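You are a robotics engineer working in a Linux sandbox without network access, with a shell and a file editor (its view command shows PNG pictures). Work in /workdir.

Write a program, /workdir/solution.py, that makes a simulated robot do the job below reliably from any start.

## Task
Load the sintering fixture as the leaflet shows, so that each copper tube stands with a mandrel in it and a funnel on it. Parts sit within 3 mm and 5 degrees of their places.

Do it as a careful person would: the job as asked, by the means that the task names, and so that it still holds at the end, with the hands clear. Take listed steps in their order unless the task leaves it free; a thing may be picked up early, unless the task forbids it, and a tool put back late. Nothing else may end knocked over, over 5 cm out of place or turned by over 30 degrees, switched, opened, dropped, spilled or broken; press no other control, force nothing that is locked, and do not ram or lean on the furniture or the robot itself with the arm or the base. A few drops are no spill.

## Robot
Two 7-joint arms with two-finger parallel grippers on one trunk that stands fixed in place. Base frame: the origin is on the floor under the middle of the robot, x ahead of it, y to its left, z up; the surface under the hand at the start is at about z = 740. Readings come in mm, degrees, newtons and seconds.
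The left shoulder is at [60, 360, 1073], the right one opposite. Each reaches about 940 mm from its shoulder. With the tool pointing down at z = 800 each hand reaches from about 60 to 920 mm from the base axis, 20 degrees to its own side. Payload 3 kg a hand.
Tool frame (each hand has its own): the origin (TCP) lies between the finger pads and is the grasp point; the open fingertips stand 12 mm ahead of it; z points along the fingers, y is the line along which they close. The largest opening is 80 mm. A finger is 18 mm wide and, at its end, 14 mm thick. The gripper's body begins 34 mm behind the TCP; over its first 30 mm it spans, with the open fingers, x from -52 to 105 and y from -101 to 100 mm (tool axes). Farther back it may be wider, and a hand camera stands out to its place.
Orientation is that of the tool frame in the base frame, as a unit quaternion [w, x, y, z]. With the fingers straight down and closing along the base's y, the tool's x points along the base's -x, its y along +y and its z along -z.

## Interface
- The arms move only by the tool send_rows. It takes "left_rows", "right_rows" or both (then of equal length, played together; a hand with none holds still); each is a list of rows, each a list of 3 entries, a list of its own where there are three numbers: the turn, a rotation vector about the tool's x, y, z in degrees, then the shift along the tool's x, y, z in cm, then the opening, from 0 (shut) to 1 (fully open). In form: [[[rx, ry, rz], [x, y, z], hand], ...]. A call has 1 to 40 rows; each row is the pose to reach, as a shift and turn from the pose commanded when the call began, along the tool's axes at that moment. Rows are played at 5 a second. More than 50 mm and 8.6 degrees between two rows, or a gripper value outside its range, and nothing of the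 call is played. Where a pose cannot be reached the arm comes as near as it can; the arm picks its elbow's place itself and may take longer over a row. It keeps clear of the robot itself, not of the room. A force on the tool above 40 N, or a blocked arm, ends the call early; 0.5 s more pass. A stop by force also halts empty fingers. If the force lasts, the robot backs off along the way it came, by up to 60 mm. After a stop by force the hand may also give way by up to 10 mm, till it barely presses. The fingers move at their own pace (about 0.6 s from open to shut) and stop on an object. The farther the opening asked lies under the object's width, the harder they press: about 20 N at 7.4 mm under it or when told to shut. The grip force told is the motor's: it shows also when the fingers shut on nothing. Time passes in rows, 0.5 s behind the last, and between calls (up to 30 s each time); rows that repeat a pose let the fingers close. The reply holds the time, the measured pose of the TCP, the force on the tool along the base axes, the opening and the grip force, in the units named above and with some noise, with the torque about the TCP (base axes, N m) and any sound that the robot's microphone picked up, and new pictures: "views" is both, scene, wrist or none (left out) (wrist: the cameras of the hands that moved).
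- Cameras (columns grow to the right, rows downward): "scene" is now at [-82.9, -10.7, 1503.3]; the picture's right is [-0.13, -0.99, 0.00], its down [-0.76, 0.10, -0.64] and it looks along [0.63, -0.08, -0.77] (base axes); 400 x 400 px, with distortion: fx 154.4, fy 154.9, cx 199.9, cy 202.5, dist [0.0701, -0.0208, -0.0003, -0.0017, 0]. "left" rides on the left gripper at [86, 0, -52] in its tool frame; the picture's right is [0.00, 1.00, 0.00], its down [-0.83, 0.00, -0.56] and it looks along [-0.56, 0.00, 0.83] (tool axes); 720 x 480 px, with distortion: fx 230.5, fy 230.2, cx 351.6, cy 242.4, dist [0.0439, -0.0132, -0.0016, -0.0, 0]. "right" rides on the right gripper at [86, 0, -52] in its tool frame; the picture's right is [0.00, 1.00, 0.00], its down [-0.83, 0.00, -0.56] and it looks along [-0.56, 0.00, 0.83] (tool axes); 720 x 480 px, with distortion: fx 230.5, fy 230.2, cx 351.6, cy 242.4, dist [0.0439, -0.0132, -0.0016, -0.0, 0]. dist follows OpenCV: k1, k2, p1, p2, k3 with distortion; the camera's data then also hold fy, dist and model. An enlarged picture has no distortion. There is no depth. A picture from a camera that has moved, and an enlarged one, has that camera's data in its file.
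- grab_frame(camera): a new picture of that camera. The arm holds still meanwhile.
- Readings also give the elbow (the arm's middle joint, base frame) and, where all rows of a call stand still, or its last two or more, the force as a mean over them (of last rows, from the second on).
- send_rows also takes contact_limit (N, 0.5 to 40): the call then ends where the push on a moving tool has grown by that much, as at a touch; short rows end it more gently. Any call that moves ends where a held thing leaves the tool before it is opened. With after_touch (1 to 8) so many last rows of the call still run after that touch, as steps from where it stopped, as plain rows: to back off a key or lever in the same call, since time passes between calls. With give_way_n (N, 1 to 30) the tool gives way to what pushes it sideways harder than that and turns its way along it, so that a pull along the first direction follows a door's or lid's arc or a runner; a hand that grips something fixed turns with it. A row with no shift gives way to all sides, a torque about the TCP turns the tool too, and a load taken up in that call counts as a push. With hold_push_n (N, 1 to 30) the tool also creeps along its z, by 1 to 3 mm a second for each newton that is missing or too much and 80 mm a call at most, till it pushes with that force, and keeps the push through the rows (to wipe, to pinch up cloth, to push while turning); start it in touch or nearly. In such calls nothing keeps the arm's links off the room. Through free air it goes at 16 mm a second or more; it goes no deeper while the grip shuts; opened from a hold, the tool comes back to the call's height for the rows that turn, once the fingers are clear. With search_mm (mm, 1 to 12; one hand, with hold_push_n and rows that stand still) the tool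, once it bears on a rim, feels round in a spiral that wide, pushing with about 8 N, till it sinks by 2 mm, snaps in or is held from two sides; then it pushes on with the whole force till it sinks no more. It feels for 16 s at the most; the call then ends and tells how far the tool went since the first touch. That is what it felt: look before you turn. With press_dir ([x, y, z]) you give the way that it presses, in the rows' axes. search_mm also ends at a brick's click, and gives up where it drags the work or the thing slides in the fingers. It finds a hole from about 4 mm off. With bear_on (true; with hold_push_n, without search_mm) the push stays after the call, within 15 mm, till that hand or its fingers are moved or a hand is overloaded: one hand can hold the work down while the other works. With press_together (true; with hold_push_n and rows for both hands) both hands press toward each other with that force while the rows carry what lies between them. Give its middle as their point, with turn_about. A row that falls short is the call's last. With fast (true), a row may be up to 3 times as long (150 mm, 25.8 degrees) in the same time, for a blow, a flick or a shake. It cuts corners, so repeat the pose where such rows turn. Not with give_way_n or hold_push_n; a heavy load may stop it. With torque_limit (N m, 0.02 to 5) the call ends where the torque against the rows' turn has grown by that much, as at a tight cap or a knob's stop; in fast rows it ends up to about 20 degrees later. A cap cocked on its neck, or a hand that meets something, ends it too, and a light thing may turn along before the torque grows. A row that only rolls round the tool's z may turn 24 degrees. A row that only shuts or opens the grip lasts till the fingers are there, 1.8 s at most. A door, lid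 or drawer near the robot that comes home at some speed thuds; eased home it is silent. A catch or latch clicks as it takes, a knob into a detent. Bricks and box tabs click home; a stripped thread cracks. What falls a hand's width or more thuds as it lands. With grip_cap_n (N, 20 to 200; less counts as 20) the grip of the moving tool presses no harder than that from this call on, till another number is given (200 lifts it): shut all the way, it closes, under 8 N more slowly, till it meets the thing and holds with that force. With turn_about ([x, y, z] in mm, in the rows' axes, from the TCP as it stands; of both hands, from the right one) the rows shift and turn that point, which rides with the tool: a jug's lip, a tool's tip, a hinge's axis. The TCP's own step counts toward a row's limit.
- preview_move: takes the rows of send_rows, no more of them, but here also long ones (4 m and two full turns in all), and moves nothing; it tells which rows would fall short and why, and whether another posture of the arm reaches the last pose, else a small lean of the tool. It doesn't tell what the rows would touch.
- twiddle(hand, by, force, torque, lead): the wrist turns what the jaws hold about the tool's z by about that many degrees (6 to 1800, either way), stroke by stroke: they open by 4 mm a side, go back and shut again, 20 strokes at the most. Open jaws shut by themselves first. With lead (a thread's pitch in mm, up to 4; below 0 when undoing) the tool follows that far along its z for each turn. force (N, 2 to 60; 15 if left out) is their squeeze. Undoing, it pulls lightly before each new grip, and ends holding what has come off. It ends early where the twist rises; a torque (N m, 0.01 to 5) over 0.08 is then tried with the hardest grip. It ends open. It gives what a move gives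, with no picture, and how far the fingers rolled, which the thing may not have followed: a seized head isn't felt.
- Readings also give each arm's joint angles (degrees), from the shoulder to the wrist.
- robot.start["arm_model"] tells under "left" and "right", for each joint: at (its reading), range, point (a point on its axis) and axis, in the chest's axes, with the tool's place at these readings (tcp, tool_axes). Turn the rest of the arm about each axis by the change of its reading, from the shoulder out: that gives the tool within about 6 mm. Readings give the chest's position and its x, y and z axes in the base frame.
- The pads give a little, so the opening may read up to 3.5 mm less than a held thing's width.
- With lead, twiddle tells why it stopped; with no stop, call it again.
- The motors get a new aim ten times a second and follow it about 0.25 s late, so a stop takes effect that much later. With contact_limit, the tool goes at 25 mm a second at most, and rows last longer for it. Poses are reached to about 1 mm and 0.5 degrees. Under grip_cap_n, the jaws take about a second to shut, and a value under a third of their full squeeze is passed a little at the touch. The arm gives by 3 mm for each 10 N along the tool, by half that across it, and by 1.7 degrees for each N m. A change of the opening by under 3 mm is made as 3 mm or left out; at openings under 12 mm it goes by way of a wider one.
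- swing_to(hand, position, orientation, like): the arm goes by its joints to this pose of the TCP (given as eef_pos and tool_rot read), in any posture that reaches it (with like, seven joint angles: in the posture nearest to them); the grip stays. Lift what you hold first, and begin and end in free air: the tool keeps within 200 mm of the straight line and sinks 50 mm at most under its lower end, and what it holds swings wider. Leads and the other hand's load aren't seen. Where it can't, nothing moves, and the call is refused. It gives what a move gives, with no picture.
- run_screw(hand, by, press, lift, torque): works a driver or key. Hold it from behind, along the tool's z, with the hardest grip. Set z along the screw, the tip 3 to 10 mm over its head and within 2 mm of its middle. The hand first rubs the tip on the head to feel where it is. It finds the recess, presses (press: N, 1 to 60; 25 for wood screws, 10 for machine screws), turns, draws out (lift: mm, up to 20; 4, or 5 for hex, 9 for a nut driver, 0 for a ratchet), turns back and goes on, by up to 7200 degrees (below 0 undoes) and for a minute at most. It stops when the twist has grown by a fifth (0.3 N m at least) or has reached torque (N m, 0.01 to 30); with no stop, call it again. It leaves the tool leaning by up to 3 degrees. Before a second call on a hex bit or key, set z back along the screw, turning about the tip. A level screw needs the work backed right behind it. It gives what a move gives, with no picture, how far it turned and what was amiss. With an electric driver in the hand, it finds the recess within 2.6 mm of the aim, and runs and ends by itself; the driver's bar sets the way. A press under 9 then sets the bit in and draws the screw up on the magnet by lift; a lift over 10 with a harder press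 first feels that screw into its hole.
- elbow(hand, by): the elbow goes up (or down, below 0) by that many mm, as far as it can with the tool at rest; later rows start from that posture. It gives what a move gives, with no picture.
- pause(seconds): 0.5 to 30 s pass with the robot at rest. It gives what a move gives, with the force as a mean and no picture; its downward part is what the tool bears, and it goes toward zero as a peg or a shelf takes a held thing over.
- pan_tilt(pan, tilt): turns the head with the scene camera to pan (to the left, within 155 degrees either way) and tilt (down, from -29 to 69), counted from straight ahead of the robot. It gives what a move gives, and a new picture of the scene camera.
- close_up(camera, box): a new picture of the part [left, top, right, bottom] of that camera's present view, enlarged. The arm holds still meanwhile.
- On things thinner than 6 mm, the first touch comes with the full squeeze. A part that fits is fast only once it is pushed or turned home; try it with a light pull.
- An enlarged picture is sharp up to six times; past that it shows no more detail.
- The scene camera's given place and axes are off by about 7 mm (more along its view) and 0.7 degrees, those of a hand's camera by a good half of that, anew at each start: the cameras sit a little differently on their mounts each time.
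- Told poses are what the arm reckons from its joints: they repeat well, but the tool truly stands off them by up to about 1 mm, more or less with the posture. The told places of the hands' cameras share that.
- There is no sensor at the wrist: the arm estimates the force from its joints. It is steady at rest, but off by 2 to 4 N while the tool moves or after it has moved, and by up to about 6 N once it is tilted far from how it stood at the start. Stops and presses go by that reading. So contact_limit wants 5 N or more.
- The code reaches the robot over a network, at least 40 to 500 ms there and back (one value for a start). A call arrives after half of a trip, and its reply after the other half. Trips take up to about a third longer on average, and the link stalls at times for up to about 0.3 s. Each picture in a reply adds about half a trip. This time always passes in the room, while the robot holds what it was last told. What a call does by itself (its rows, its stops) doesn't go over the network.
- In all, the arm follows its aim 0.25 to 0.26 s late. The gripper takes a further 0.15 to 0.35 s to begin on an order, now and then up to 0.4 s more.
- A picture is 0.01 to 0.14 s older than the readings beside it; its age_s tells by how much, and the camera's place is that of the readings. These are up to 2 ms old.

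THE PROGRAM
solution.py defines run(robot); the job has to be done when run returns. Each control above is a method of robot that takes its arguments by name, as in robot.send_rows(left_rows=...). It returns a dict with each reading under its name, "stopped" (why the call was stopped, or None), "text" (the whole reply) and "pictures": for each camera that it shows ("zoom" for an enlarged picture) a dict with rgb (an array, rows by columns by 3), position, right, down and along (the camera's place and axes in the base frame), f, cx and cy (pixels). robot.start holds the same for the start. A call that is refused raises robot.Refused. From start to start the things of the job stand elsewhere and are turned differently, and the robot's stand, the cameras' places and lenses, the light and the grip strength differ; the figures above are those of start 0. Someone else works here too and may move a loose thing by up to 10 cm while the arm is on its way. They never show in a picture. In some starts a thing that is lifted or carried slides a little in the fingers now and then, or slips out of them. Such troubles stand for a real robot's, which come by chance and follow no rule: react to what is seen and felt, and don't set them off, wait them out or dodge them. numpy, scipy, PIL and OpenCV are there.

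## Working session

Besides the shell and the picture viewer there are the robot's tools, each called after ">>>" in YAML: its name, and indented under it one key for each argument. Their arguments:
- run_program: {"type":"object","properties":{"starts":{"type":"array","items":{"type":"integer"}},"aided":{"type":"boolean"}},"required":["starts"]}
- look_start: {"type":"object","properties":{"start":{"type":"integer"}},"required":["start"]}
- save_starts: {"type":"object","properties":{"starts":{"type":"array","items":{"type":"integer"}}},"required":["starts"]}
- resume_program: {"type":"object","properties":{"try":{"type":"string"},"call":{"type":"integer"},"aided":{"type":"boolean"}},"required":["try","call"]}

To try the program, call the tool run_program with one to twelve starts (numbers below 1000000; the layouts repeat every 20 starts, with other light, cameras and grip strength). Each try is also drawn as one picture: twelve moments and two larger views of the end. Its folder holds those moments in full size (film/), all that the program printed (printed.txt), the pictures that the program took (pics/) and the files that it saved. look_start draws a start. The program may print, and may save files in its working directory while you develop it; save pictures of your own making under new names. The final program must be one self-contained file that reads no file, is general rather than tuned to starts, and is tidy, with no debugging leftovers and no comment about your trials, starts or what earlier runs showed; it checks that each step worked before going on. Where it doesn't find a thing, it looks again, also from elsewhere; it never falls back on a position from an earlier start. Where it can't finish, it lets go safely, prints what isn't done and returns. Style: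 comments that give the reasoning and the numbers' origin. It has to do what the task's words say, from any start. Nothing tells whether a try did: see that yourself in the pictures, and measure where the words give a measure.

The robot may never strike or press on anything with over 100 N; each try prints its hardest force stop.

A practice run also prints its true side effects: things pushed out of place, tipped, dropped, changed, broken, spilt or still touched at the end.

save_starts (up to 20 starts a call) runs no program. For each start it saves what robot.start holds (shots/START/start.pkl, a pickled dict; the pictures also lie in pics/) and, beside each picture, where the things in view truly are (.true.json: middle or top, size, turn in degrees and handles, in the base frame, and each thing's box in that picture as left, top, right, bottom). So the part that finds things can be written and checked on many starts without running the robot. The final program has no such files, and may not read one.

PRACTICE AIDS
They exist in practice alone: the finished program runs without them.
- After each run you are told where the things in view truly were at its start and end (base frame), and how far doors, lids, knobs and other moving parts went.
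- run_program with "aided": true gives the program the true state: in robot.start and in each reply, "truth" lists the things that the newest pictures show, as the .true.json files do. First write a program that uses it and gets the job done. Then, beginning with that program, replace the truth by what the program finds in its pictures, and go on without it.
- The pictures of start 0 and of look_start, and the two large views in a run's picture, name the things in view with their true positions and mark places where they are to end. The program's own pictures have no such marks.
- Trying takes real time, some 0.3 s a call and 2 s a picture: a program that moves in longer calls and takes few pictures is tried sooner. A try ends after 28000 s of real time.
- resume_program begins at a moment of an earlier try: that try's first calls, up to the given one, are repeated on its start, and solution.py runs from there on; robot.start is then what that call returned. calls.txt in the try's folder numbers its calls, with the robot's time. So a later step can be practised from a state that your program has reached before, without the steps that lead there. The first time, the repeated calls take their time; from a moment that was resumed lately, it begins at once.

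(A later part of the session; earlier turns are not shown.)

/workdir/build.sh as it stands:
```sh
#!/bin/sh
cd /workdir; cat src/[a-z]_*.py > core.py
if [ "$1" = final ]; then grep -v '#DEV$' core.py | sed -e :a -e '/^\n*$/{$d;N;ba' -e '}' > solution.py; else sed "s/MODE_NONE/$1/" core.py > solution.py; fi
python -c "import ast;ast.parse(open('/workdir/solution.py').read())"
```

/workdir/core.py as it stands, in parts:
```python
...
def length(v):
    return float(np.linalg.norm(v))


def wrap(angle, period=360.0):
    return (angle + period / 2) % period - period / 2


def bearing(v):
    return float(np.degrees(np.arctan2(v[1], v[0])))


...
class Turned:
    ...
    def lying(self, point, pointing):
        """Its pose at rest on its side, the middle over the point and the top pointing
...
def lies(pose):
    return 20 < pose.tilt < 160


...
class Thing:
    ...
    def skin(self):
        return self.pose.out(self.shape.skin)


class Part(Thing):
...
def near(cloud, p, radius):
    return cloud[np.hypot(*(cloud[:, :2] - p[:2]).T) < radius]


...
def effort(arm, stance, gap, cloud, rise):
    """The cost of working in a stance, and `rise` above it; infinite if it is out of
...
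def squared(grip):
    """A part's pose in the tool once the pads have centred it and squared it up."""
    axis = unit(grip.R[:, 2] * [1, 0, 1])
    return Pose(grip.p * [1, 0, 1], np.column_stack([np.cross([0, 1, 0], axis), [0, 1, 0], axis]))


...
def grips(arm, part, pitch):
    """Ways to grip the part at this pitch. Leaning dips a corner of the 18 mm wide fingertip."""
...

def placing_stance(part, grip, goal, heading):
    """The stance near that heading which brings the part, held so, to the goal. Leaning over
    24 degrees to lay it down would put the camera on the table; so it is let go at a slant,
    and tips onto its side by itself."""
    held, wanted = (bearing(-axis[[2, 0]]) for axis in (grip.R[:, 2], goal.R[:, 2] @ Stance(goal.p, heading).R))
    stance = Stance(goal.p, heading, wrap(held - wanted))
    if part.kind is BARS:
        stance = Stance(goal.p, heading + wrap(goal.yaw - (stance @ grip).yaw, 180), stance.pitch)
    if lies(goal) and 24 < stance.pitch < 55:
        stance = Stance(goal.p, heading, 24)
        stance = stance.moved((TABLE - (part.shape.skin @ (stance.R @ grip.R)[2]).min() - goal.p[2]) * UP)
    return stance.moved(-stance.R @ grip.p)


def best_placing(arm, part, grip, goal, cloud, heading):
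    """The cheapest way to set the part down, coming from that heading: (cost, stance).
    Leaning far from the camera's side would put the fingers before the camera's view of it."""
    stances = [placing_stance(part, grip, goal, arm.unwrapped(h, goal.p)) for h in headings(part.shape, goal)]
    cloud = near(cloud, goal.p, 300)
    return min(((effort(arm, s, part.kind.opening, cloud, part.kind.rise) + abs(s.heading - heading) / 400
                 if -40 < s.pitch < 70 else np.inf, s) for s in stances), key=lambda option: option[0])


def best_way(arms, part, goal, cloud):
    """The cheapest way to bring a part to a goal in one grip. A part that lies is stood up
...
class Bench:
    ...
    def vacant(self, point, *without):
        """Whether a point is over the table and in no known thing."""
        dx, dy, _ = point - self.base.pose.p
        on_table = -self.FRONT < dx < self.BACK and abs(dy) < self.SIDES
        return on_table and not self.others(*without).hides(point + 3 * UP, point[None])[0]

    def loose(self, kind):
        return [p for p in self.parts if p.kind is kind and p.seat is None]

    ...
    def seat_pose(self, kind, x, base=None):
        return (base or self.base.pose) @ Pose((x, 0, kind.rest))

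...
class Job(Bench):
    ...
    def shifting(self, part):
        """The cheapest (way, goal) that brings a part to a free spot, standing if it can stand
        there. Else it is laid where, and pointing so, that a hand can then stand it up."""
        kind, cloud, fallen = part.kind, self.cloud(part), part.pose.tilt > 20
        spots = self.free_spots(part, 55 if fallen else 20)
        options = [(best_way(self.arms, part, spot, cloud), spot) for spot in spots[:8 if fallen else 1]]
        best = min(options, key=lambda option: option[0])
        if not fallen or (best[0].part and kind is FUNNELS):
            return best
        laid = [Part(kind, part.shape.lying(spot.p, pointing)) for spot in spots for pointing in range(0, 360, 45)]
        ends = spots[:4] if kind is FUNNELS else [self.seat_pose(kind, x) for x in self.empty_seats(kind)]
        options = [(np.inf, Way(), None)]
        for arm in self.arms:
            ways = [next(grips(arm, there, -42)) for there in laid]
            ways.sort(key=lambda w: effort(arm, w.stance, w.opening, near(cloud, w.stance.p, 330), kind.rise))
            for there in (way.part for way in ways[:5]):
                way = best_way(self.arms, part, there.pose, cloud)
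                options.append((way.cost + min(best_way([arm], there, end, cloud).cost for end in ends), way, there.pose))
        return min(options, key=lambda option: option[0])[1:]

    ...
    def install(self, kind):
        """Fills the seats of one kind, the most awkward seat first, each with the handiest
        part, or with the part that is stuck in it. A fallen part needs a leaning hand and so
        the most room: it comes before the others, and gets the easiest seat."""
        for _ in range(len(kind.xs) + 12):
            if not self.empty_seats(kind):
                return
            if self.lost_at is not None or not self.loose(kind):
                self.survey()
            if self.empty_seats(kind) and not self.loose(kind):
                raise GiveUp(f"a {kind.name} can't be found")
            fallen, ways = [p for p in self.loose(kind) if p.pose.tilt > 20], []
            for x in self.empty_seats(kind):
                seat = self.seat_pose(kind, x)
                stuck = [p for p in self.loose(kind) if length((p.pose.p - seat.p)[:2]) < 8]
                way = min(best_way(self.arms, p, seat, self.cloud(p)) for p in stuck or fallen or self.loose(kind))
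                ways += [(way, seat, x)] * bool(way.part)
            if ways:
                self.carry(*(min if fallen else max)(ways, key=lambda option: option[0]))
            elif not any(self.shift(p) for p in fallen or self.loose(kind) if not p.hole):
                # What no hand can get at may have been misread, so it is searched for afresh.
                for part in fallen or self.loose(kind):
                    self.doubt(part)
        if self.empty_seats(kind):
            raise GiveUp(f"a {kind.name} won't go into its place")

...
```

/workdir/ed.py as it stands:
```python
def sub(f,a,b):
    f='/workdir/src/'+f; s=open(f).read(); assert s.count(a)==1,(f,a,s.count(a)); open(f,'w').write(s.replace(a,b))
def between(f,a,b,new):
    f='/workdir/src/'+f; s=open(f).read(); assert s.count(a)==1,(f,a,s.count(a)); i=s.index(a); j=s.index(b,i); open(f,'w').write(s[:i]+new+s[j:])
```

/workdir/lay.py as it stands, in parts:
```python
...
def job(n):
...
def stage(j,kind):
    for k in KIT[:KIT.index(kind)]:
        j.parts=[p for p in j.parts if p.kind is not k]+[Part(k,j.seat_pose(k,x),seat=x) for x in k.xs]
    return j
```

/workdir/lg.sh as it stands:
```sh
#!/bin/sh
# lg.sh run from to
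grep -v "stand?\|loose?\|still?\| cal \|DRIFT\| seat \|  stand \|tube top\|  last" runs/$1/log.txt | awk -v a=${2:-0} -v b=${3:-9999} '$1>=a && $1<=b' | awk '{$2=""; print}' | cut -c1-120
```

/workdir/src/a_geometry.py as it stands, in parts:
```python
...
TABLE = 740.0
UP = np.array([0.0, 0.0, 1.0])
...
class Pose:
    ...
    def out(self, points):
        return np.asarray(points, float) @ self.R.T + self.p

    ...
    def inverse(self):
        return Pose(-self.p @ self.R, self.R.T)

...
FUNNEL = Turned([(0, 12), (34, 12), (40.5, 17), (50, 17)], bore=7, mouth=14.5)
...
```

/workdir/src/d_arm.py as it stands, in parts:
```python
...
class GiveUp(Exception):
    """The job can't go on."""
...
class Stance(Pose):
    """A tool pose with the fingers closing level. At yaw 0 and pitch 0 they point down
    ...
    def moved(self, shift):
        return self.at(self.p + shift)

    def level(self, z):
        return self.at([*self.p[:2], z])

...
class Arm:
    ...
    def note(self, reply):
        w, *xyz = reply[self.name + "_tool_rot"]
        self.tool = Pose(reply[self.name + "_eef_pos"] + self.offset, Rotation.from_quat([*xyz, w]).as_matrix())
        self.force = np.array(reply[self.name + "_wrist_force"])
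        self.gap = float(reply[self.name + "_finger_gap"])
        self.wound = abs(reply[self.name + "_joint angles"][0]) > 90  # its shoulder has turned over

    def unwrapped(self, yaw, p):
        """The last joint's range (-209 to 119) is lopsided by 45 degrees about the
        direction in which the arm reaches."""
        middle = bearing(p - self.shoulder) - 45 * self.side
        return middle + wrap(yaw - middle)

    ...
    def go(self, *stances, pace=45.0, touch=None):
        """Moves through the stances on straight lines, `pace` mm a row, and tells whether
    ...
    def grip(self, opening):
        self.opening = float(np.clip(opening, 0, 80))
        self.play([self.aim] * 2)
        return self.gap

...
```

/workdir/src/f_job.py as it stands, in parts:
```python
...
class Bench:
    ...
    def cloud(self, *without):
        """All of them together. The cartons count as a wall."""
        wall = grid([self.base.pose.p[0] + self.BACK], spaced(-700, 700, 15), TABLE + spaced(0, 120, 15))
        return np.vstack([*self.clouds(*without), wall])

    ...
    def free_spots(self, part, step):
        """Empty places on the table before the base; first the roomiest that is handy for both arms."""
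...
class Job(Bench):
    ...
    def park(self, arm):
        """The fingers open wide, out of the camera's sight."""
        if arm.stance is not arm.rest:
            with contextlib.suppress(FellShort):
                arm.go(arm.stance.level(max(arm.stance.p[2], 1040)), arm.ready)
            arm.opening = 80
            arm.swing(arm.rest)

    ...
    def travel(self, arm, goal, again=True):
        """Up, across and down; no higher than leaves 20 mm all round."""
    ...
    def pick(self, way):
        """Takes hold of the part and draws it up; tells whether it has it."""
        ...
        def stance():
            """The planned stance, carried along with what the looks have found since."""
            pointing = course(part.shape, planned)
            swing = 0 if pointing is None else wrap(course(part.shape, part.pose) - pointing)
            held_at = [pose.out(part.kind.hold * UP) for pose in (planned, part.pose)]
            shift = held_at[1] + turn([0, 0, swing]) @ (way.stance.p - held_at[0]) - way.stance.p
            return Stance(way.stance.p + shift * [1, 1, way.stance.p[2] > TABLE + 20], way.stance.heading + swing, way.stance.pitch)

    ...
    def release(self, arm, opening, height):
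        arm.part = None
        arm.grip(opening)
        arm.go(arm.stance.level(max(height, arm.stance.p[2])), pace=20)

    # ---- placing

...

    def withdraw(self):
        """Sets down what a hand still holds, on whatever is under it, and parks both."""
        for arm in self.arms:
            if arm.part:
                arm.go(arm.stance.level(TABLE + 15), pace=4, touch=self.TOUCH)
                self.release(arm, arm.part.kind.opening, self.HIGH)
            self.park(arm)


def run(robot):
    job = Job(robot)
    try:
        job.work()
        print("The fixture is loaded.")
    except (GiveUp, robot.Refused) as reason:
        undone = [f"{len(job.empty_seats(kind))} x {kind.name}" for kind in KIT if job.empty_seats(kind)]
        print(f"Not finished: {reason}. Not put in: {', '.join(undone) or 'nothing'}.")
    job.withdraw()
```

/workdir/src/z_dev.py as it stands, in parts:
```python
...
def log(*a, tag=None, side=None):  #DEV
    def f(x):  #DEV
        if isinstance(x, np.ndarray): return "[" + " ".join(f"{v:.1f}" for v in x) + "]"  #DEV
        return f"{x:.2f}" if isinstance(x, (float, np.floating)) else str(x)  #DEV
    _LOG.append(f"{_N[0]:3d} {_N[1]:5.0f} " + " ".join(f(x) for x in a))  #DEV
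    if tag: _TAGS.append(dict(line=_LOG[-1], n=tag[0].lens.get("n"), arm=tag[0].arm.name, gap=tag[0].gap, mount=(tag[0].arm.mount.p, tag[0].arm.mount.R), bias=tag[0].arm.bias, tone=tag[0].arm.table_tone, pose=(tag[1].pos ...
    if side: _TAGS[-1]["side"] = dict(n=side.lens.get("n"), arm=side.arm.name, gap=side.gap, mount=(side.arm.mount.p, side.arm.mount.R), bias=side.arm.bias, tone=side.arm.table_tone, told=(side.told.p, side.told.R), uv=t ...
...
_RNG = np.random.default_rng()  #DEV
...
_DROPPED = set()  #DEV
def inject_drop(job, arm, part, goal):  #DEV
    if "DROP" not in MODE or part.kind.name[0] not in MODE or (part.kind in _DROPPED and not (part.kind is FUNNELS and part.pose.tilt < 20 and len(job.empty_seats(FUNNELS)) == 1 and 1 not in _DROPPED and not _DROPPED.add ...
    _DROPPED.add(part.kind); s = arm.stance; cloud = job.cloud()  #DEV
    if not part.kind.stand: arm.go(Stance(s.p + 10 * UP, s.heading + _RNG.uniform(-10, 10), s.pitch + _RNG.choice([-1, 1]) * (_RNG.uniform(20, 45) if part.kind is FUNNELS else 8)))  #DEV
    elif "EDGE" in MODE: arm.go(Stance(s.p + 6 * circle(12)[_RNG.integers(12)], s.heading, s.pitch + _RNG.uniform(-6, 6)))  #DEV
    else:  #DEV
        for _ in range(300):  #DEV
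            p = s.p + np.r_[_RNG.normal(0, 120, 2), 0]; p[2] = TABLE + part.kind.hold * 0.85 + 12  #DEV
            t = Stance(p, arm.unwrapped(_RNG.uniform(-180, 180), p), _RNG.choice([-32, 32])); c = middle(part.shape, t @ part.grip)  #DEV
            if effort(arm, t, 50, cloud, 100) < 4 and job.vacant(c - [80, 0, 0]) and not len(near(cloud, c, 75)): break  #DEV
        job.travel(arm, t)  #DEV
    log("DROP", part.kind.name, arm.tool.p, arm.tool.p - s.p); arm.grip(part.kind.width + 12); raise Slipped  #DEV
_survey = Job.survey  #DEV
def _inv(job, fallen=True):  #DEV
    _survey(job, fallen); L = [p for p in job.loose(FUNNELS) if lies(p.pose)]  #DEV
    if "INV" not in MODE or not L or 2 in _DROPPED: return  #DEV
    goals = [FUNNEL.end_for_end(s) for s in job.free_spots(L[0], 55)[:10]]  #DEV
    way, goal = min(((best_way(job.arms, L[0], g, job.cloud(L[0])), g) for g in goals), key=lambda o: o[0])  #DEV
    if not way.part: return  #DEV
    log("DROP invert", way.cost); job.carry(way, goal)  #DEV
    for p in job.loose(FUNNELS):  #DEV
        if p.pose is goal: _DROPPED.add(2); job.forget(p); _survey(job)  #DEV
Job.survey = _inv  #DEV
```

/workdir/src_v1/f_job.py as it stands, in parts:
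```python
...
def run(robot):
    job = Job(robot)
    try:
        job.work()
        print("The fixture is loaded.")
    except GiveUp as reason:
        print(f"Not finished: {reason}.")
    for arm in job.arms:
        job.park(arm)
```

```bash
cd /workdir && python - <<'EOF'
from ed import *
sub('d_arm.py','''> 90  # its shoulder has turned over
''','''> 90  # its shoulder has turned over
        if "crash" in str(reply.get("heard")):
            raise GiveUp("something was heard to break")
''')
sub('f_job.py','''        arm.grip(opening)
        arm.go(arm.stance.level(max(height, arm.stance.p[2])), pace=20)
''','''        arm.grip(opening)
        with contextlib.suppress(FellShort):  # the next travel gets the arm out of that
            arm.go(arm.stance.level(max(height, arm.stance.p[2])), pace=20)
''')
between('f_job.py','    def withdraw(self):','def run(robot):','''    def withdraw(self, arm):
        """Sets down what the hand still holds, on whatever is under it, and parks it."""
        if arm.part:
            with contextlib.suppress(FellShort):
                arm.go(arm.stance.level(TABLE + 15), pace=4, touch=self.TOUCH)
            self.release(arm, arm.part.kind.opening, self.HIGH)
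        self.park(arm)


''')
sub('f_job.py','''    job.withdraw()''','''    for arm in job.arms:
        try:
            job.withdraw(arm)
        except (GiveUp, robot.Refused) as reason:
            print(f"The {arm.name} arm isn't parked: {reason}.")''')
s=open('src/z_dev.py').read()
a=s.index('    goals = [FUNNEL.end_for_end'); b=s.index('Job.survey = _inv')
s=s[:a]+'''    part = L[0]; cloud = job.cloud(part); opts = []  #DEV
    for arm in job.arms:  #DEV
        for w in grips(arm, part, 24):  #DEV
            g = squared(w.stance.inverse() @ part.pose); c = effort(arm, w.stance, 48, cloud, 75)  #DEV
            for spot in job.free_spots(part, 55)[:4]:  #DEV
                for h in range(0, 360, 45):  #DEV
                    t = Stance(spot.p, arm.unwrapped(h, spot.p), -50); t = t.moved((TABLE + 1 - (t @ g).out(FUNNEL.skin)[:, 2].min()) * UP)  #DEV
                    if (t @ g).tilt > 140: opts.append((c + effort(arm, t, 48, cloud, 75), w, t))  #DEV
    c, w, t = min(opts, key=lambda o: o[0]); log("DROP invert", c)  #DEV
    if c < np.inf and job.pick(w):  #DEV
        _DROPPED.add(2); job.travel(w.arm, t.moved(50 * UP)); w.arm.go(t, pace=3, touch=7); job.release(w.arm, 48, 930); job.lost_at = t.p; _survey(job)  #DEV
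'''+s[b:]
s=s.replace('''    if not part.kind.stand: arm.go(Stance(s.p + 10 * UP, s.heading + _RNG.uniform(-10, 10), s.pitch + _RNG.choice([-1, 1]) * (_RNG.uniform(20, 45) if part.kind is FUNNELS else 8)))  #DEV''',
'''    if not part.kind.stand:  #DEV
        with contextlib.suppress(FellShort): arm.go(Stance(s.p + 10 * UP, s.heading + _RNG.uniform(-10, 10), s.pitch + _RNG.choice([-1, 1]) * (_RNG.uniform(20, 45) if part.kind is FUNNELS else 8)))  #DEV''')
open('src/z_dev.py','w').write(s)
EOF
cat ed.py; sh build.sh DROPfINV; tail -32 src/f_job.py
```

```text
def sub(f,a,b):
    f='/workdir/src/'+f; s=open(f).read(); assert s.count(a)==1,(f,a,s.count(a)); open(f,'w').write(s.replace(a,b))
def between(f,a,b,new):
    f='/workdir/src/'+f; s=open(f).read(); assert s.count(a)==1,(f,a,s.count(a)); i=s.index(a); j=s.index(b,i); open(f,'w').write(s[:i]+new+s[j:])
        self.survey(fallen=False)
        if not all(thing.pose for thing in (self.leaflet, *self.stands.values())):
            raise GiveUp("the leaflet or a stand wasn't found, so the hands can't go down safely")
        for kind in (BARS, FUNNELS):
            self.clear_the_way(kind)
        for kind in KIT:
            self.install(kind)
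        self.inspect()
        self.install(FUNNELS)

    def withdraw(self, arm):
        """Sets down what the hand still holds, on whatever is under it, and parks it."""
        if arm.part:
            with contextlib.suppress(FellShort):
                arm.go(arm.stance.level(TABLE + 15), pace=4, touch=self.TOUCH)
            self.release(arm, arm.part.kind.opening, self.HIGH)
        self.park(arm)


def run(robot):
    job = Job(robot)
    try:
        job.work()
        print("The fixture is loaded.")
    except (GiveUp, robot.Refused) as reason:
        undone = [f"{len(job.empty_seats(kind))} x {kind.name}" for kind in KIT if job.empty_seats(kind)]
        print(f"Not finished: {reason}. Not put in: {', '.join(undone) or 'nothing'}.")
    for arm in job.arms:
        try:
            job.withdraw(arm)
        except (GiveUp, robot.Refused) as reason:
            print(f"The {arm.name} arm isn't parked: {reason}.")
```

>>> run_program:
  starts: [67,81,48]

```text
start 67: the program ran to its end; ended at 1053 s after 501 calls; force stops 0; side effects: none; picture: runs/044_start67/film.png
truly, at the start (base frame, mm): ceramic post middle [579.0, 334.0, 792.0], turned -74.0 degrees; ceramic post middle [591.0, 292.0, 792.0], turned -74.0 degrees; guide bar middle [576.0, 43.0, 746.0], turned -124.0 degrees; swaged tube middle [711.0, 355.0, 801.0], turned -78.0 degrees; swaged tube middle [720.0, 312.0, 801.0], turned -78.0 degrees; swaged tube middle [729.0, 269.0, 801.0], turned -78.0 degrees; steel mandrel middle [681.0, -141.0, 813.0], turned -78.0 degrees; steel mandrel middle [690.0, -184.0, 813.0], turned -78.0 degrees; steel mandrel middle [699.0, -227.0, 813.0], turned -78.0 degrees; powder funnel middle [495.0, -167.0, 765.0], turned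 -157.0 degrees; powder funnel middle [702.0, -397.0, 765.0], turned 129.0 degrees; powder funnel middle [836.0, -250.0, 765.0], turned 55.0 degrees; post stand middle [585.0, 313.0, 755.0], turned -74.0 degrees; mandrel stand middle [690.0, -184.0, 755.0], turned -78.0 degrees; tube stand middle [720.0, 312.0, 755.0], turned -78.0 degrees
truly, at the end (base frame, mm): 
Not finished: a funnel can't be found. Not put in: 1 x funnel.

start 81: the program ran to its end; ended at 1071 s after 448 calls; force stops 0; side effects: none; picture: runs/044_start81/film.png
truly, at the start (base frame, mm): ceramic post middle [535.0, 264.0, 792.0], turned -100.0 degrees; ceramic post middle [528.0, 221.0, 792.0], turned -100.0 degrees; guide bar middle [550.0, -40.0, 746.0], turned -142.0 degrees; swaged tube middle [746.0, 355.0, 801.0], turned -107.0 degrees; swaged tube middle [733.0, 313.0, 801.0], turned -107.0 degrees; swaged tube middle [721.0, 271.0, 801.0], turned -107.0 degrees; steel mandrel middle [791.0, -180.0, 813.0], turned -89.0 degrees; steel mandrel middle [791.0, -224.0, 813.0], turned -89.0 degrees; steel mandrel middle [792.0, -268.0, 813.0], turned -89.0 degrees; powder funnel middle [512.0, -199.0, 765.0], turned 125.0 degrees; powder funnel middle [773.0, -379.0, 765.0], turned -161.0 degrees; powder funnel middle [582.0, -190.0, 765.0], turned -128.0 degrees; post stand middle [532.0, 243.0, 755.0], turned -100.0 degrees; tube stand middle [733.0, 313.0, 755.0], turned -107.0 degrees; mandrel stand middle [791.0, -224.0, 755.0], turned -89.0 degrees
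truly, at the end (base frame, mm): 
Not finished: a funnel can't be found. Not put in: 1 x funnel.

start 48: the program ran to its end; ended at 850 s after 413 calls; force stops 0; side effects: none; picture: runs/044_start48/film.png
truly, at the start (base frame, mm): ceramic post middle [539.0, 167.0, 792.0], turned -60.0 degrees; ceramic post middle [561.0, 129.0, 792.0], turned -60.0 degrees; guide bar middle [430.0, -112.0, 746.0], turned 97.0 degrees; swaged tube middle [680.0, 205.0, 801.0], turned -77.0 degrees; swaged tube middle [690.0, 162.0, 801.0], turned -77.0 degrees; swaged tube middle [699.0, 120.0, 801.0], turned -77.0 degrees; steel mandrel middle [597.0, -298.0, 813.0], turned -61.0 degrees; steel mandrel middle [618.0, -337.0, 813.0], turned -61.0 degrees; steel mandrel middle [639.0, -376.0, 813.0], turned -61.0 degrees; powder funnel middle [735.0, -152.0, 765.0], turned 136.0 degrees; powder funnel middle [497.0, 2.0, 765.0], turned -74.0 degrees; powder funnel middle [431.0, -501.0, 765.0], turned 81.0 degrees; mandrel stand middle [618.0, -337.0, 755.0], turned -61.0 degrees; post stand middle [550.0, 148.0, 755.0], turned -60.0 degrees; tube stand middle [690.0, 162.0, 755.0], turned -77.0 degrees; sintering leaflet middle [901.0, -94.0, 873.0], turned -92.0 degrees
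truly, at the end (base frame, mm): ceramic post middle [610.0, -195.0, 791.0], turned -119.0 degrees; ceramic post middle [610.0, -5.0, 791.0], turned -59.0 degrees; guide bar middle [610.0, -100.0, 819.0], turned 90.0 degrees; swaged tube middle [610.0, -100.0, 803.0], turned -92.0 degrees; swaged tube middle [610.0, -52.0, 803.0], turned -77.0 degrees; swaged tube middle [610.0, -148.0, 803.0], turned -77.0 degrees; steel mandrel middle [610.0, -52.0, 823.0], turned -28.0 degrees; steel mandrel middle [610.0, -100.0, 824.0], turned -31.0 degrees; steel mandrel middle [610.0, -147.0, 823.0], turned -32.0 degrees; powder funnel middle [675.0, -97.0, 755.0], turned 117.0 degrees; powder funnel middle [611.0, -148.0, 850.0], turned -28.0 degrees; powder funnel middle [611.0, -100.0, 850.0], turned 156.0 degrees
Not finished: a funnel can't be found. Not put in: 1 x funnel.
```

```bash
cd /workdir; python an.py 044 | cut -c1-110
```

```text
== 044_start48 ['413', '850']
  funn 240  DROP funnel [736.0 -152.2 841.2] [0.5 0.2 10.1]
  funn 241  SLIPPED [736.0 -152.0 841.1] [-0.6 1.5 55.1] 46.30 []
  funn 249  found funnel [675.0 -97.1 754.3] 82.56 0.65
  funn 249  DROP invert inf
  funn 249  shift funnel inf inf None None
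  funn 255  found funnel [649.5 -100.1 755.1] 83.52 0.51
  funn 255  DROP invert inf
  funn 255  shift funnel inf inf None None
  funn 261  found funnel [674.9 -97.6 754.8] 82.23 0.48
  funn 261  DROP invert inf
  funn 261  shift funnel inf inf None None
  funn 267  found funnel [674.9 -97.5 754.8] 81.92 0.35
  funn 267  DROP invert inf
  funn 267  shift funnel inf inf None None
  min sight 0.79 steady 0.75 seat 0.66 hand 0.68 side 0.71 check 0.70
== 044_start67 ['501', '1053']
  post  60  STOP left [578.1 334.3 855.0] stopped in row 5 (left hand): the held thing left the tool; the comm
  post  60  SLIPPED [578.1 334.3 855.0] [0.2 1.4 46.0] 0.00 []
  post  68  stand post 1.23 [583.9 312.6 740.6] 2
  funn 262  DROP funnel [493.7 -168.6 840.9] [-0.5 -0.3 10.1]
  funn 263  SLIPPED [493.8 -168.6 841.0] [-0.1 1.8 55.2] 45.80 []
  funn 271  found funnel [495.6 -154.3 754.7] 84.96 0.58
  funn 271  DROP invert 4.12
  funn 295  found funnel [513.5 -120.4 764.8] 180.00 0.43
  funn 295  shift funnel 5.34 inf [469.9 -281.0 751.9] 83.00
  funn 295  pick funnel left 5.34 [513.5 -120.4 774.8] -135.00 -48.00 48
  funn 319  DRIFT left [-5.1 0.9 0.7] [0.1 -0.2 -0.2]
  funn 327  sight [-2.0 -5.6 -1.1] 82.49 0.65 0.65
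  funn 341  hand SLID [-1.0 0.6 -1.2] 0.57 [-2.0 0.5 -1.4] 0.59 [60.7 60.9 52.7]
  funn 350  sight [-2.2 6.0 -0.2] 0.00 0.69 0.69
  funn 360  STOP right [700.2 -396.5 964.1] stopped in row 5 (right hand): the held thing left the tool; the c
  funn 360  SLIPPED [700.2 -396.5 964.1] [-0.9 0.8 178.3] 20.20 ['heard: thud']
  funn 368  found funnel [682.6 -312.3 764.6] 180.00 0.48
  funn 368  shift funnel inf inf None None
  funn 374  found funnel [683.2 -313.5 764.7] 180.00 0.30
  funn 374  shift funnel inf inf None None
  min sight 0.56 steady 0.59 seat 0.00 hand 0.59 side 0.00 check 0.57
== 044_start81 ['448', '1070']
  post  72  check [-0.4 0.5 1.7] 0.32 0.63 0.63
  funn 257  DROP funnel [512.6 -199.5 841.9] [-0.0 -1.3 10.7]
  funn 258  SLIPPED [512.8 -199.3 841.7] [1.4 -0.4 55.7] 45.90 []
  funn 266  found funnel [481.8 -243.2 754.4] 84.02 0.58
  funn 266  DROP invert 5.31
  funn 290  found funnel [498.1 14.0 764.8] 180.00 0.59
  funn 290  shift funnel inf inf None None
  funn 296  found funnel [497.9 14.1 764.7] 180.00 0.46
  funn 296  shift funnel inf inf None None
  funn 302  found funnel [498.0 14.1 764.6] 180.00 0.32
  funn 302  shift funnel inf inf None None
  min sight 0.56 steady 0.60 seat 0.55 hand 0.61 side 0.47 check 0.46
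```

```bash
cd /workdir && python - <<'EOF'
from ed import *
between('e_plan.py','def placing_stance(','def best_placing(','''def placing_stance(part, grip, goal, heading):
    """The stance near that heading which brings the part, held so, to the goal. Near the
    table the hand can't lean far. A funnel on its head falls over from a lean of 35 degrees,
    so it may be let go up to 50 degrees short of lying."""
    held, wanted = (bearing(-axis[[2, 0]]) for axis in (grip.R[:, 2], goal.R[:, 2] @ Stance(goal.p, heading).R))
    stance = Stance(goal.p, heading, wrap(held - wanted))
    if part.kind is BARS:
        stance = Stance(goal.p, heading + wrap(goal.yaw - (stance @ grip).yaw, 180), stance.pitch)
    lean = np.clip(stance.pitch, -39, 24)
    if lies(goal) and 0 < abs(stance.pitch - lean) < 50:
        stance, top = Stance(goal.p, heading, lean), part.shape.height * UP
        load = stance @ grip
        return stance.moved([*(goal.out(top) - load.out(top))[:2], TABLE - load.out(part.shape.skin)[:, 2].min()])
    return stance.moved(-stance.R @ grip.p)


''')
sub('f_job.py','''                options.append((way.cost + min(best_way([arm], there, end, cloud).cost for end in ends), way, there.pose))''',
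'''                then = min(20, *(best_way([arm], there, end, cloud).cost for end in ends))  # at worst it is laid anew
                options.append((way.cost + then, way, there.pose))''')
sub('f_job.py','''f"a {kind.name} can't be found"''','''f"no further {kind.name} is to be found in reach"''')
EOF
sh build.sh; cat > t29.py <<'EOF'
import lay,sys,time,core,collections
from core import *
rng=np.random.default_rng(0); kind=FUNNELS; C=collections.Counter()
for n in range(20):
    j=lay.stage(lay.job(n),kind); grown=j.cloud(*j.loose(kind))
    homes=[p.pose.p for p in j.loose(kind) if length(p.pose.p-j.base.pose.p)>230 or best_way(j.arms,p,j.seat_pose(kind,0),j.cloud(p)).cost<3]
    j.parts=[p for p in j.parts if p not in j.loose(kind)]+[Part(kind,j.seat_pose(kind,x),seat=x) for x in kind.xs[:1]]; cloud=j.cloud(); m=0
    while m<15:
        p=homes[rng.integers(len(homes))]+np.r_[rng.normal(0,40,2),0]; p[2]=TABLE
        pose=kind.shape.lying(p,rng.uniform(-180,180)); part=Part(kind,pose); around=near(cloud,p,330)
        gap=np.linalg.norm(part.skin[:,None]-near(cloud,p,200),axis=-1).min(initial=199)
        if not j.vacant(p+5*UP) or gap<1 or not j.vacant(part.skin[0]+5*UP) or not j.vacant(part.skin[-1]+5*UP): continue
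        m+=1; res='none'
        for name,offs,op in (('square',[0],48),('20',[20,-20],56),('40',[40,-40],66),('60',[60,-60],70),('ends',[90],64)):
            ok=False
            for pitch,arm,o in itertools.product((0,12,-12,24,-24,-36,-48),j.arms,offs):
                for w in grips(arm,part,pitch):
                    s=Stance(w.stance.p,arm.unwrapped(w.stance.heading+o,w.stance.p),pitch)
                    if effort(arm,s,op,around,75)<np.inf: ok=True; break
                if ok: break
            if ok: res=name; break
        C[res]+=1
print(C)
EOF
(timeout 550 python t29.py > o1.txt &  A=0 S=1 timeout 550 python -u t26.py 4 inv > o2.txt; wait); cat o1.txt o2.txt | tr -d "'"
```

```text
Counter({square: 270, 40: 12, 20: 12, ends: 3, none: 2, 60: 1})
0 77 15.2 [lay 3.8/-24, seat 4.1/-36]
1 91 11.3 [lay 3.6/12, seat 3.9/-36]
2 81 14.8 [lay 3.4/12, seat 3.9/-36]
3 112 11.8 [lay 3.5/-24, seat 4.0/-36]
4 100 12.7 [lay 4.0/24, seat 3.9/-36]
5 52 11.9 [lay 3.6/-24, seat 4.0/-36]
6 54 13.9 [lay 3.5/-24, seat 4.0/-36]
7 123 17.2 [lay 6.5/12, seat 4.0/-36]
8 179 12.1 [lay 4.2/24, seat 4.0/-36]
9 113 13.0 [lay 4.1/24, seat 3.9/-36]
10 177 18.9 [lay 4.2/12, stand 4.9/-48, seat 2.3/-12]
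11 82 19.6 [lay 3.6/12, seat 4.4/-36]
12 35 13.6 [lay 3.6/12, seat 3.9/-36]
13 141 12.5 [lay 4.1/24, seat 3.9/-36]
14 70 16.1 [lay 3.9/12, seat 3.9/-36]
15 92 20.2 [lay 3.6/12, seat 4.1/-36]
16 122 12.0 [lay 4.0/24, seat 3.9/-36]
17 88 21.7 [lay 6.7/12, stand 4.8/-48, seat 0.3/0]
18 126 19.8 [lay 3.6/12, seat 4.4/-36]
19 42 18.6 [lay 3.9/12, seat 3.9/-36]
```

```bash
cd /workdir && sh build.sh DROPfINV
```

```text
(no output)
```

>>> run_program:
  starts: [101,49,50]

```text
start 101: the program ran to its end; ended at 339 s after 166 calls; force stops 0; side effects: sin posts tipped; sin post0 on the floor; picture: runs/045_start101/film.png
truly, at the start (base frame, mm): ceramic post middle [535.0, 264.0, 792.0], turned -100.0 degrees; ceramic post middle [528.0, 221.0, 792.0], turned -100.0 degrees; guide bar middle [550.0, -40.0, 746.0], turned -142.0 degrees; swaged tube middle [746.0, 355.0, 801.0], turned -107.0 degrees; swaged tube middle [733.0, 313.0, 801.0], turned -107.0 degrees; swaged tube middle [721.0, 271.0, 801.0], turned -107.0 degrees; steel mandrel middle [791.0, -180.0, 813.0], turned -89.0 degrees; steel mandrel middle [791.0, -224.0, 813.0], turned -89.0 degrees; steel mandrel middle [792.0, -268.0, 813.0], turned -89.0 degrees; powder funnel middle [511.0, -199.0, 765.0], turned 125.0 degrees; powder funnel middle [773.0, -379.0, 765.0], turned -161.0 degrees; powder funnel middle [582.0, -190.0, 765.0], turned -128.0 degrees; post stand middle [532.0, 243.0, 755.0], turned -100.0 degrees; tube stand middle [733.0, 313.0, 755.0], turned -107.0 degrees; mandrel stand middle [791.0, -224.0, 755.0], turned -89.0 degrees
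truly, at the end (base frame, mm): ceramic post middle [303.0, 274.0, 9.0], turned 134.0 degrees; ceramic post middle [710.0, 145.0, 791.0], turned -84.0 degrees; guide bar middle [550.0, -40.0, 746.0], turned -142.0 degrees; swaged tube middle [746.0, 355.0, 801.0], turned -107.0 degrees; swaged tube middle [733.0, 313.0, 801.0], turned -107.0 degrees; swaged tube middle [721.0, 271.0, 801.0], turned -107.0 degrees; steel mandrel middle [791.0, -180.0, 813.0], turned -89.0 degrees; steel mandrel middle [791.0, -224.0, 813.0], turned -89.0 degrees; steel mandrel middle [792.0, -268.0, 813.0], turned -89.0 degrees; powder funnel middle [511.0, -199.0, 765.0], turned 125.0 degrees; powder funnel middle [773.0, -379.0, 765.0], turned -161.0 degrees; powder funnel middle [582.0, -190.0, 765.0], turned -128.0 degrees; post stand middle [466.0, 241.0, 768.0], turned -87.0 degrees
Not finished: no further post is to be found in reach. Not put in: 1 x post, 1 x guide bar, 3 x tube, 3 x mandrel, 3 x funnel.

start 49: the program ran to its end; ended at 669 s after 382 calls; force stops 0; side effects: none; picture: runs/045_start49/film.png
truly, at the start (base frame, mm): ceramic post middle [578.0, 262.0, 792.0], turned -98.0 degrees; ceramic post middle [572.0, 218.0, 792.0], turned -98.0 degrees; guide bar middle [595.0, 44.0, 746.0], turned -78.0 degrees; swaged tube middle [732.0, 186.0, 801.0], turned -64.0 degrees; swaged tube middle [751.0, 147.0, 801.0], turned -64.0 degrees; swaged tube middle [771.0, 107.0, 801.0], turned -64.0 degrees; steel mandrel middle [617.0, -175.0, 813.0], turned -74.0 degrees; steel mandrel middle [629.0, -218.0, 813.0], turned -74.0 degrees; steel mandrel middle [642.0, -260.0, 813.0], turned -74.0 degrees; powder funnel middle [768.0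, -6.0, 765.0], turned 129.0 degrees; powder funnel middle [717.0, -236.0, 765.0], turned -151.0 degrees; powder funnel middle [522.0, -352.0, 765.0], turned 157.0 degrees; mandrel stand middle [629.0, -218.0, 755.0], turned -74.0 degrees; post stand middle [575.0, 240.0, 755.0], turned -98.0 degrees; tube stand middle [751.0, 147.0, 755.0], turned -64.0 degrees; sintering leaflet middle [972.0, -88.0, 873.0], turned -97.0 degrees
truly, at the end (base frame, mm): ceramic post middle [710.0, 45.0, 791.0], turned 174.0 degrees; guide bar middle [710.0, -50.0, 819.0], turned -90.0 degrees; swaged tube middle [710.0, -2.0, 803.0], turned -78.0 degrees; swaged tube middle [710.0, -50.0, 803.0], turned -48.0 degrees; swaged tube middle [710.0, -99.0, 803.0], turned -48.0 degrees; steel mandrel middle [709.0, -1.0, 823.0], turned -91.0 degrees; powder funnel middle [710.0, -50.0, 850.0], turned -31.0 degrees; powder funnel middle [710.0, -1.0, 850.0], turned 157.0 degrees; powder funnel middle [676.0, -320.0, 755.0], turned -92.0 degrees; mandrel stand middle [629.0, -218.0, 755.0], turned -74.0 degrees; sintering leaflet middle [972.0, -88.0, 873.0], turned -97.0 degrees
Traceback (most recent call last):
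  File "solution.py", line 1794, in run
    try: _run(rec)  #DEV
         ~~~~^^^^^
  File "solution.py", line 1762, in run
    job.work()
    ~~~~~~~~^^
  File "solution.py", line 1746, in work
    self.install(kind)
    ~~~~~~~~~~~~^^^^^^
  File "solution.py", line 1709, in install
    self.survey()
    ~~~~~~~~~~~^^
  File "solution.py", line 1835, in _inv
    if c < np.inf and job.pick(w):  #DEV
                      ~~~~~~~~^^^
  File "solution.py", line 1527, in pick
    self.move(arm, arm.stance.moved(45 * UP), pace=12)  # slowly out of the 24 mm deep hole
    ~~~~~~~~~^^^^^^^^^^^^^^^^^^^^^^^^^^^^^^^^^^^^^^^^^
  File "solution.py", line 1374, in move
    raise Slipped
<run_path>.Slipped

start 50: the program ran to its end; ended at 777 s after 398 calls; force stops 0; side effects: none; picture: runs/045_start50/film.png
truly, at the start (base frame, mm): ceramic post middle [443.0, 333.0, 792.0], turned -79.0 degrees; ceramic post middle [452.0, 290.0, 792.0], turned -79.0 degrees; guide bar middle [500.0, -207.0, 746.0], turned -103.0 degrees; swaged tube middle [557.0, 334.0, 801.0], turned -106.0 degrees; swaged tube middle [545.0, 292.0, 801.0], turned -106.0 degrees; swaged tube middle [533.0, 250.0, 801.0], turned -106.0 degrees; steel mandrel middle [603.0, -175.0, 813.0], turned -64.0 degrees; steel mandrel middle [623.0, -215.0, 813.0], turned -64.0 degrees; steel mandrel middle [642.0, -254.0, 813.0], turned -64.0 degrees; powder funnel middle [462.0, -45.0, 765.0], turned 176.0 degrees; powder funnel middle [404.0, -335.0, 765.0], turned 2.0 degrees; powder funnel middle [347.0, -69.0, 765.0], turned -171.0 degrees; tube stand middle [545.0, 292.0, 755.0], turned -106.0 degrees; post stand middle [447.0, 311.0, 755.0], turned -79.0 degrees; mandrel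 stand middle [623.0, -215.0, 755.0], turned -64.0 degrees; sintering leaflet middle [798.0, 132.0, 873.0], turned -109.0 degrees
truly, at the end (base frame, mm): ceramic post middle [560.0, 145.0, 791.0], turned -108.0 degrees; ceramic post middle [560.0, -45.0, 791.0], turned -78.0 degrees; guide bar middle [560.0, 50.0, 819.0], turned -90.0 degrees; swaged tube middle [560.0, 2.0, 803.0], turned -165.0 degrees; swaged tube middle [560.0, 98.0, 803.0], turned -121.0 degrees; swaged tube middle [560.0, 50.0, 803.0], turned -75.0 degrees; steel mandrel middle [560.0, 2.0, 823.0], turned -49.0 degrees; steel mandrel middle [560.0, 50.0, 824.0], turned -20.0 degrees; steel mandrel middle [559.0, 97.0, 823.0], turned -20.0 degrees; powder funnel middle [560.0, 2.0, 850.0], turned -154.0 degrees; powder funnel middle [561.0, 49.0, 850.0], turned 105.0 degrees; powder funnel middle [560.0, 98.0, 850.0], turned 45.0 degrees; post stand middle [447.0, 311.0, 755.0], turned -79.0 degrees; tube stand middle [545.0, 292.0, 755.0], turned -106.0 degrees
The fixture is loaded.
```

```bash
cd /workdir && sh lg.sh 045_start101 30 110; python rv.py 045_start101 c 50 75 | cut -c1-210; python an.py 045_start49 | cut -c1-120;  python an.py 045_start50 | cut -c1-120
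```

```text
46  leaflet [889.5 156.4 740.0] -95.71 0.66
46  stand tube 1.27 [732.9 313.6 739.8] 3
46  stand mandrel 1.49 [791.2 -224.6 739.7] 3
46  stand post 1.29 [530.9 242.8 740.0] 2
46  found guide bar [549.7 -39.9 745.6] 0.00 0.76
46  found funnel [511.6 -198.9 765.0] 0.00 0.55
46  found funnel [774.1 -381.4 765.0] 0.00 0.51
46  found funnel [581.9 -190.2 765.0] 0.00 0.50
46  pick post left 1.55 [527.3 221.1 809.0] -60.00 -12.00 32
49  swing right [0.3 0.4 -0.3]
51  swing left [0.6 -0.3 -0.2]
55  sight [-0.0 0.0 0.2] 0.80
58  steady [0.1 0.1 0.1] 0.12 0.67
59  grip 17.80 [-12.6 0.0 55.7] [-1.9 1.2 3.9]
60  put 95.00 0.63 -45.00 -12.13
65  hand [0.4 0.5 0.0] 0.71 [0.4 0.5 0.1] 0.71 [72.5 70.9 65.5]
67  down 1.06 [0.1 0.1 1.1] [-1.2 1.5 2.5]
70  check [-0.9 0.3 2.5] 0.17 0.76 0.76
70  pick post right 1.63 [535.5 264.6 810.0] 60.00 12.00 32
73  swing left [0.4 -0.2 -0.4]
75  swing right [0.7 0.7 0.2]
79  sight [0.0 -0.0 0.0] 0.82
82  steady [-0.5 -0.1 0.0] 0.16 0.76
83  grip 18.20 [11.8 0.0 55.5] [-0.3 -1.2 0.4]
84  SLIPPED [535.6 264.3 854.5] [0.1 -0.2 44.6] 7.30 []
92  stand post 0.68 [802.6 345.0 740.0] 0
97  swing right [-0.6 0.3 0.3]
99  swing left [0.7 -0.1 -0.5]
104  swing left [0.3 0.2 -0.2]
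106  swing right [0.2 0.6 -0.3]
50 left 2 [-0.   0.  -0.1] None [339.2, 500.3, 1091.0] [-0.8, 2.3, 0.4] 79.9 [24.0, -79.7, -55.9, 156.4, -31.3, 74.5, -53.0] 
52 left 14 [ 8.4 -9.8 13.9] None [525.8, 221.4, 929.0] [-2.7, 1.8, 1.0] 31.7 [13.9, 6.2, 4.9, 132.1, -10.9, 51.6, -33.8] 
54 left 3 [-1.1  0.1  5.1] None [526.2, 221.8, 876.8] [-1.2, 1.8, 0.7] 31.7 [10.4, 12.4, 8.0, 133.1, -13.9, 44.8, -31.1] 
56 left 2 [-0.6  0.1  2.4] None [527.0, 222.0, 852.0] [-2.4, 0.8, 3.3] 31.7 [10.6, 15.8, 7.5, 133.0, -15.3, 41.7, -29.8] 
57 left 12 [-0.9  0.   4.2] 7.0 [527.3, 221.9, 808.6] [-1.8, 1.1, 4.1] 31.7 [11.3, 21.8, 6.3, 132.3, -17.9, 36.5, -27.5] 
59 left 2 [0. 0. 0.] None [527.4, 221.9, 808.8] [-1.9, 1.2, 3.9] 17.8 [11.2, 21.7, 6.3, 132.3, -17.9, 36.6, -27.5] 
60 left 5 [ 0.9  0.  -4.4] None [527.5, 221.9, 854.1] [-0.8, -0.3, -1.3] 17.8 [10.4, 15.5, 7.6, 132.9, -15.2, 42.0, -29.9] 
61 left 9 [-14.8  12.   -5.7] None [709.7, 146.1, 878.6] [-1.4, 1.7, 0.1] 17.8 [14.6, 42.8, 6.4, 82.3, -10.2, 66.4, -20.2] 
63 left 5 [-0.5  0.   2.4] None [709.6, 146.2, 853.5] [-0.6, 0.6, -0.9] 17.8 [14.7, 44.9, 6.2, 82.5, -10.5, 64.2, -19.9] 
66 left 3 [-0.5 -0.1  2.2] None [709.3, 145.3, 830.8] [-0.6, 0.2, 0.3] 17.8 [15.0, 47.4, 5.9, 81.5, -10.9, 63.3, -19.5] 
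67 left 14 [-0.7  0.   3.1] 7.0 [709.4, 145.4, 807.0] [-1.2, 1.5, 2.5] 17.8 [15.1, 49.8, 5.7, 81.0, -11.1, 61.4, -19.2] stopped in row 13 (left hand): the force on the tool changed by as much as was asked; the 
68 left 2 [0. 0. 0.] None [709.4, 145.4, 807.0] [-1.0, 1.3, 2.1] 32.0 [15.1, 49.8, 5.7, 81.0, -11.1, 61.4, -19.2] 
69 left 5 [ 1.4 -0.  -6.1] None [709.0, 145.2, 868.7] [-0.8, 0.8, -1.0] 32.0 [14.7, 43.7, 6.4, 82.1, -10.4, 66.0, -20.1] 
71 left 11 [ 23.2   5.4 -15.3] None [609.4, 321.5, 1067.6] [-1.0, 1.4, 1.9] 32.0 [4.7, 0.6, -0.7, 118.4, 0.4, 60.6, 3.6] 
72 left 2 [-0.  -0.  -0.1] None [609.6, 321.4, 1068.4] [-1.5, 1.8, 1.6] 79.9 [4.7, 0.5, -0.7, 118.4, 0.4, 60.8, 3.6] 
74 right 2 [-0.1 -0.  -0.1] None [340.0, -499.6, 1090.4] [-0.8, -0.9, 0.4] 79.9 [24.0, -79.8, -56.1, 156.6, -31.4, 74.1, -52.9] 
== 045_start49 ['382', '669']
    46  shift funnel 3.67 inf [495.0 -90.0 740.0] 0.00
  funn 278  DROP funnel [717.5 -235.8 840.7] [0.5 0.0 9.7]
  funn 279  SLIPPED [717.5 -235.8 840.7] [-2.3 2.3 54.9] 46.10 []
  funn 287  found funnel [779.4 -264.1 754.6] 79.33 0.47
  funn 287  DROP invert inf
  funn 287  shift funnel 2.21 inf [495.0 139.8 751.9] 83.00
  funn 364  DROP funnel [522.4 -352.5 841.9] [0.4 -0.3 10.6]
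  funn 365  SLIPPED [522.5 -352.6 842.1] [0.1 3.2 56.2] 45.80 []
  funn 373  found funnel [690.4 -320.4 754.6] 84.01 0.43
  funn 373  DROP invert 8.00
  funn 380  steady [1.1 0.4 -0.0] 81.95 0.40
  funn 382  STOP right [693.6 -320.5 801.6] stopped in row 5 (right hand): the held thing left the tool; the commanded p
  min sight 0.47 steady 0.40 seat 0.53 hand 0.59 side 0.34 check 0.56
== 045_start50 ['398', '777']
  guid 103  hand SLID [-0.3 -0.2 -0.9] 0.36 [-0.6 -0.2 -4.3] 0.48 [18.8 67.2 58.1]
  funn 245  DROP funnel [345.5 -70.5 841.1] [-0.5 0.1 10.0]
  funn 246  SLIPPED [345.8 -70.6 841.3] [1.1 0.3 55.2] 45.80 []
  funn 254  found funnel [327.7 -120.9 754.1] 84.28 0.66
  funn 254  DROP invert inf
  funn 303  DRIFT left [-2.8 2.2 -2.1] [-0.2 -0.1 0.3]
  funn 312  DROP funnel [401.3 -336.3 841.9] [-0.6 -0.3 10.5]
  funn 313  SLIPPED [401.8 -336.1 841.8] [-1.7 -0.4 55.8] 45.80 []
  funn 321  found funnel [394.0 -321.2 754.2] 83.64 0.63
  funn 321  DROP invert 4.51
  funn 333  steady [-1.9 2.4 0.1] 82.23 0.36
  funn 351  found funnel [472.9 -337.0 764.7] 180.00 0.47
  funn 351  shift funnel 5.27 inf [429.4 -280.9 751.9] 83.00
  funn 351  pick funnel left 5.27 [472.9 -337.0 774.7] -30.00 24.00 48
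  funn 361  STOP left [450.1 -285.4 826.3] stopped in row 22 (left hand): the held thing left the tool; the commanded po
  funn 361  SLIPPED [450.1 -285.4 826.3] [-22.8 51.7 51.6] 0.00 []
  funn 369  found funnel [462.5 -313.9 754.6] 81.50 0.68
  funn 369  pick funnel right 6.97 [482.6 -308.5 757.7] 15.19 -48.00 48
  min sight 0.59 steady 0.36 seat 0.58 hand 0.48 side 0.41 check 0.64 last 0.67
```

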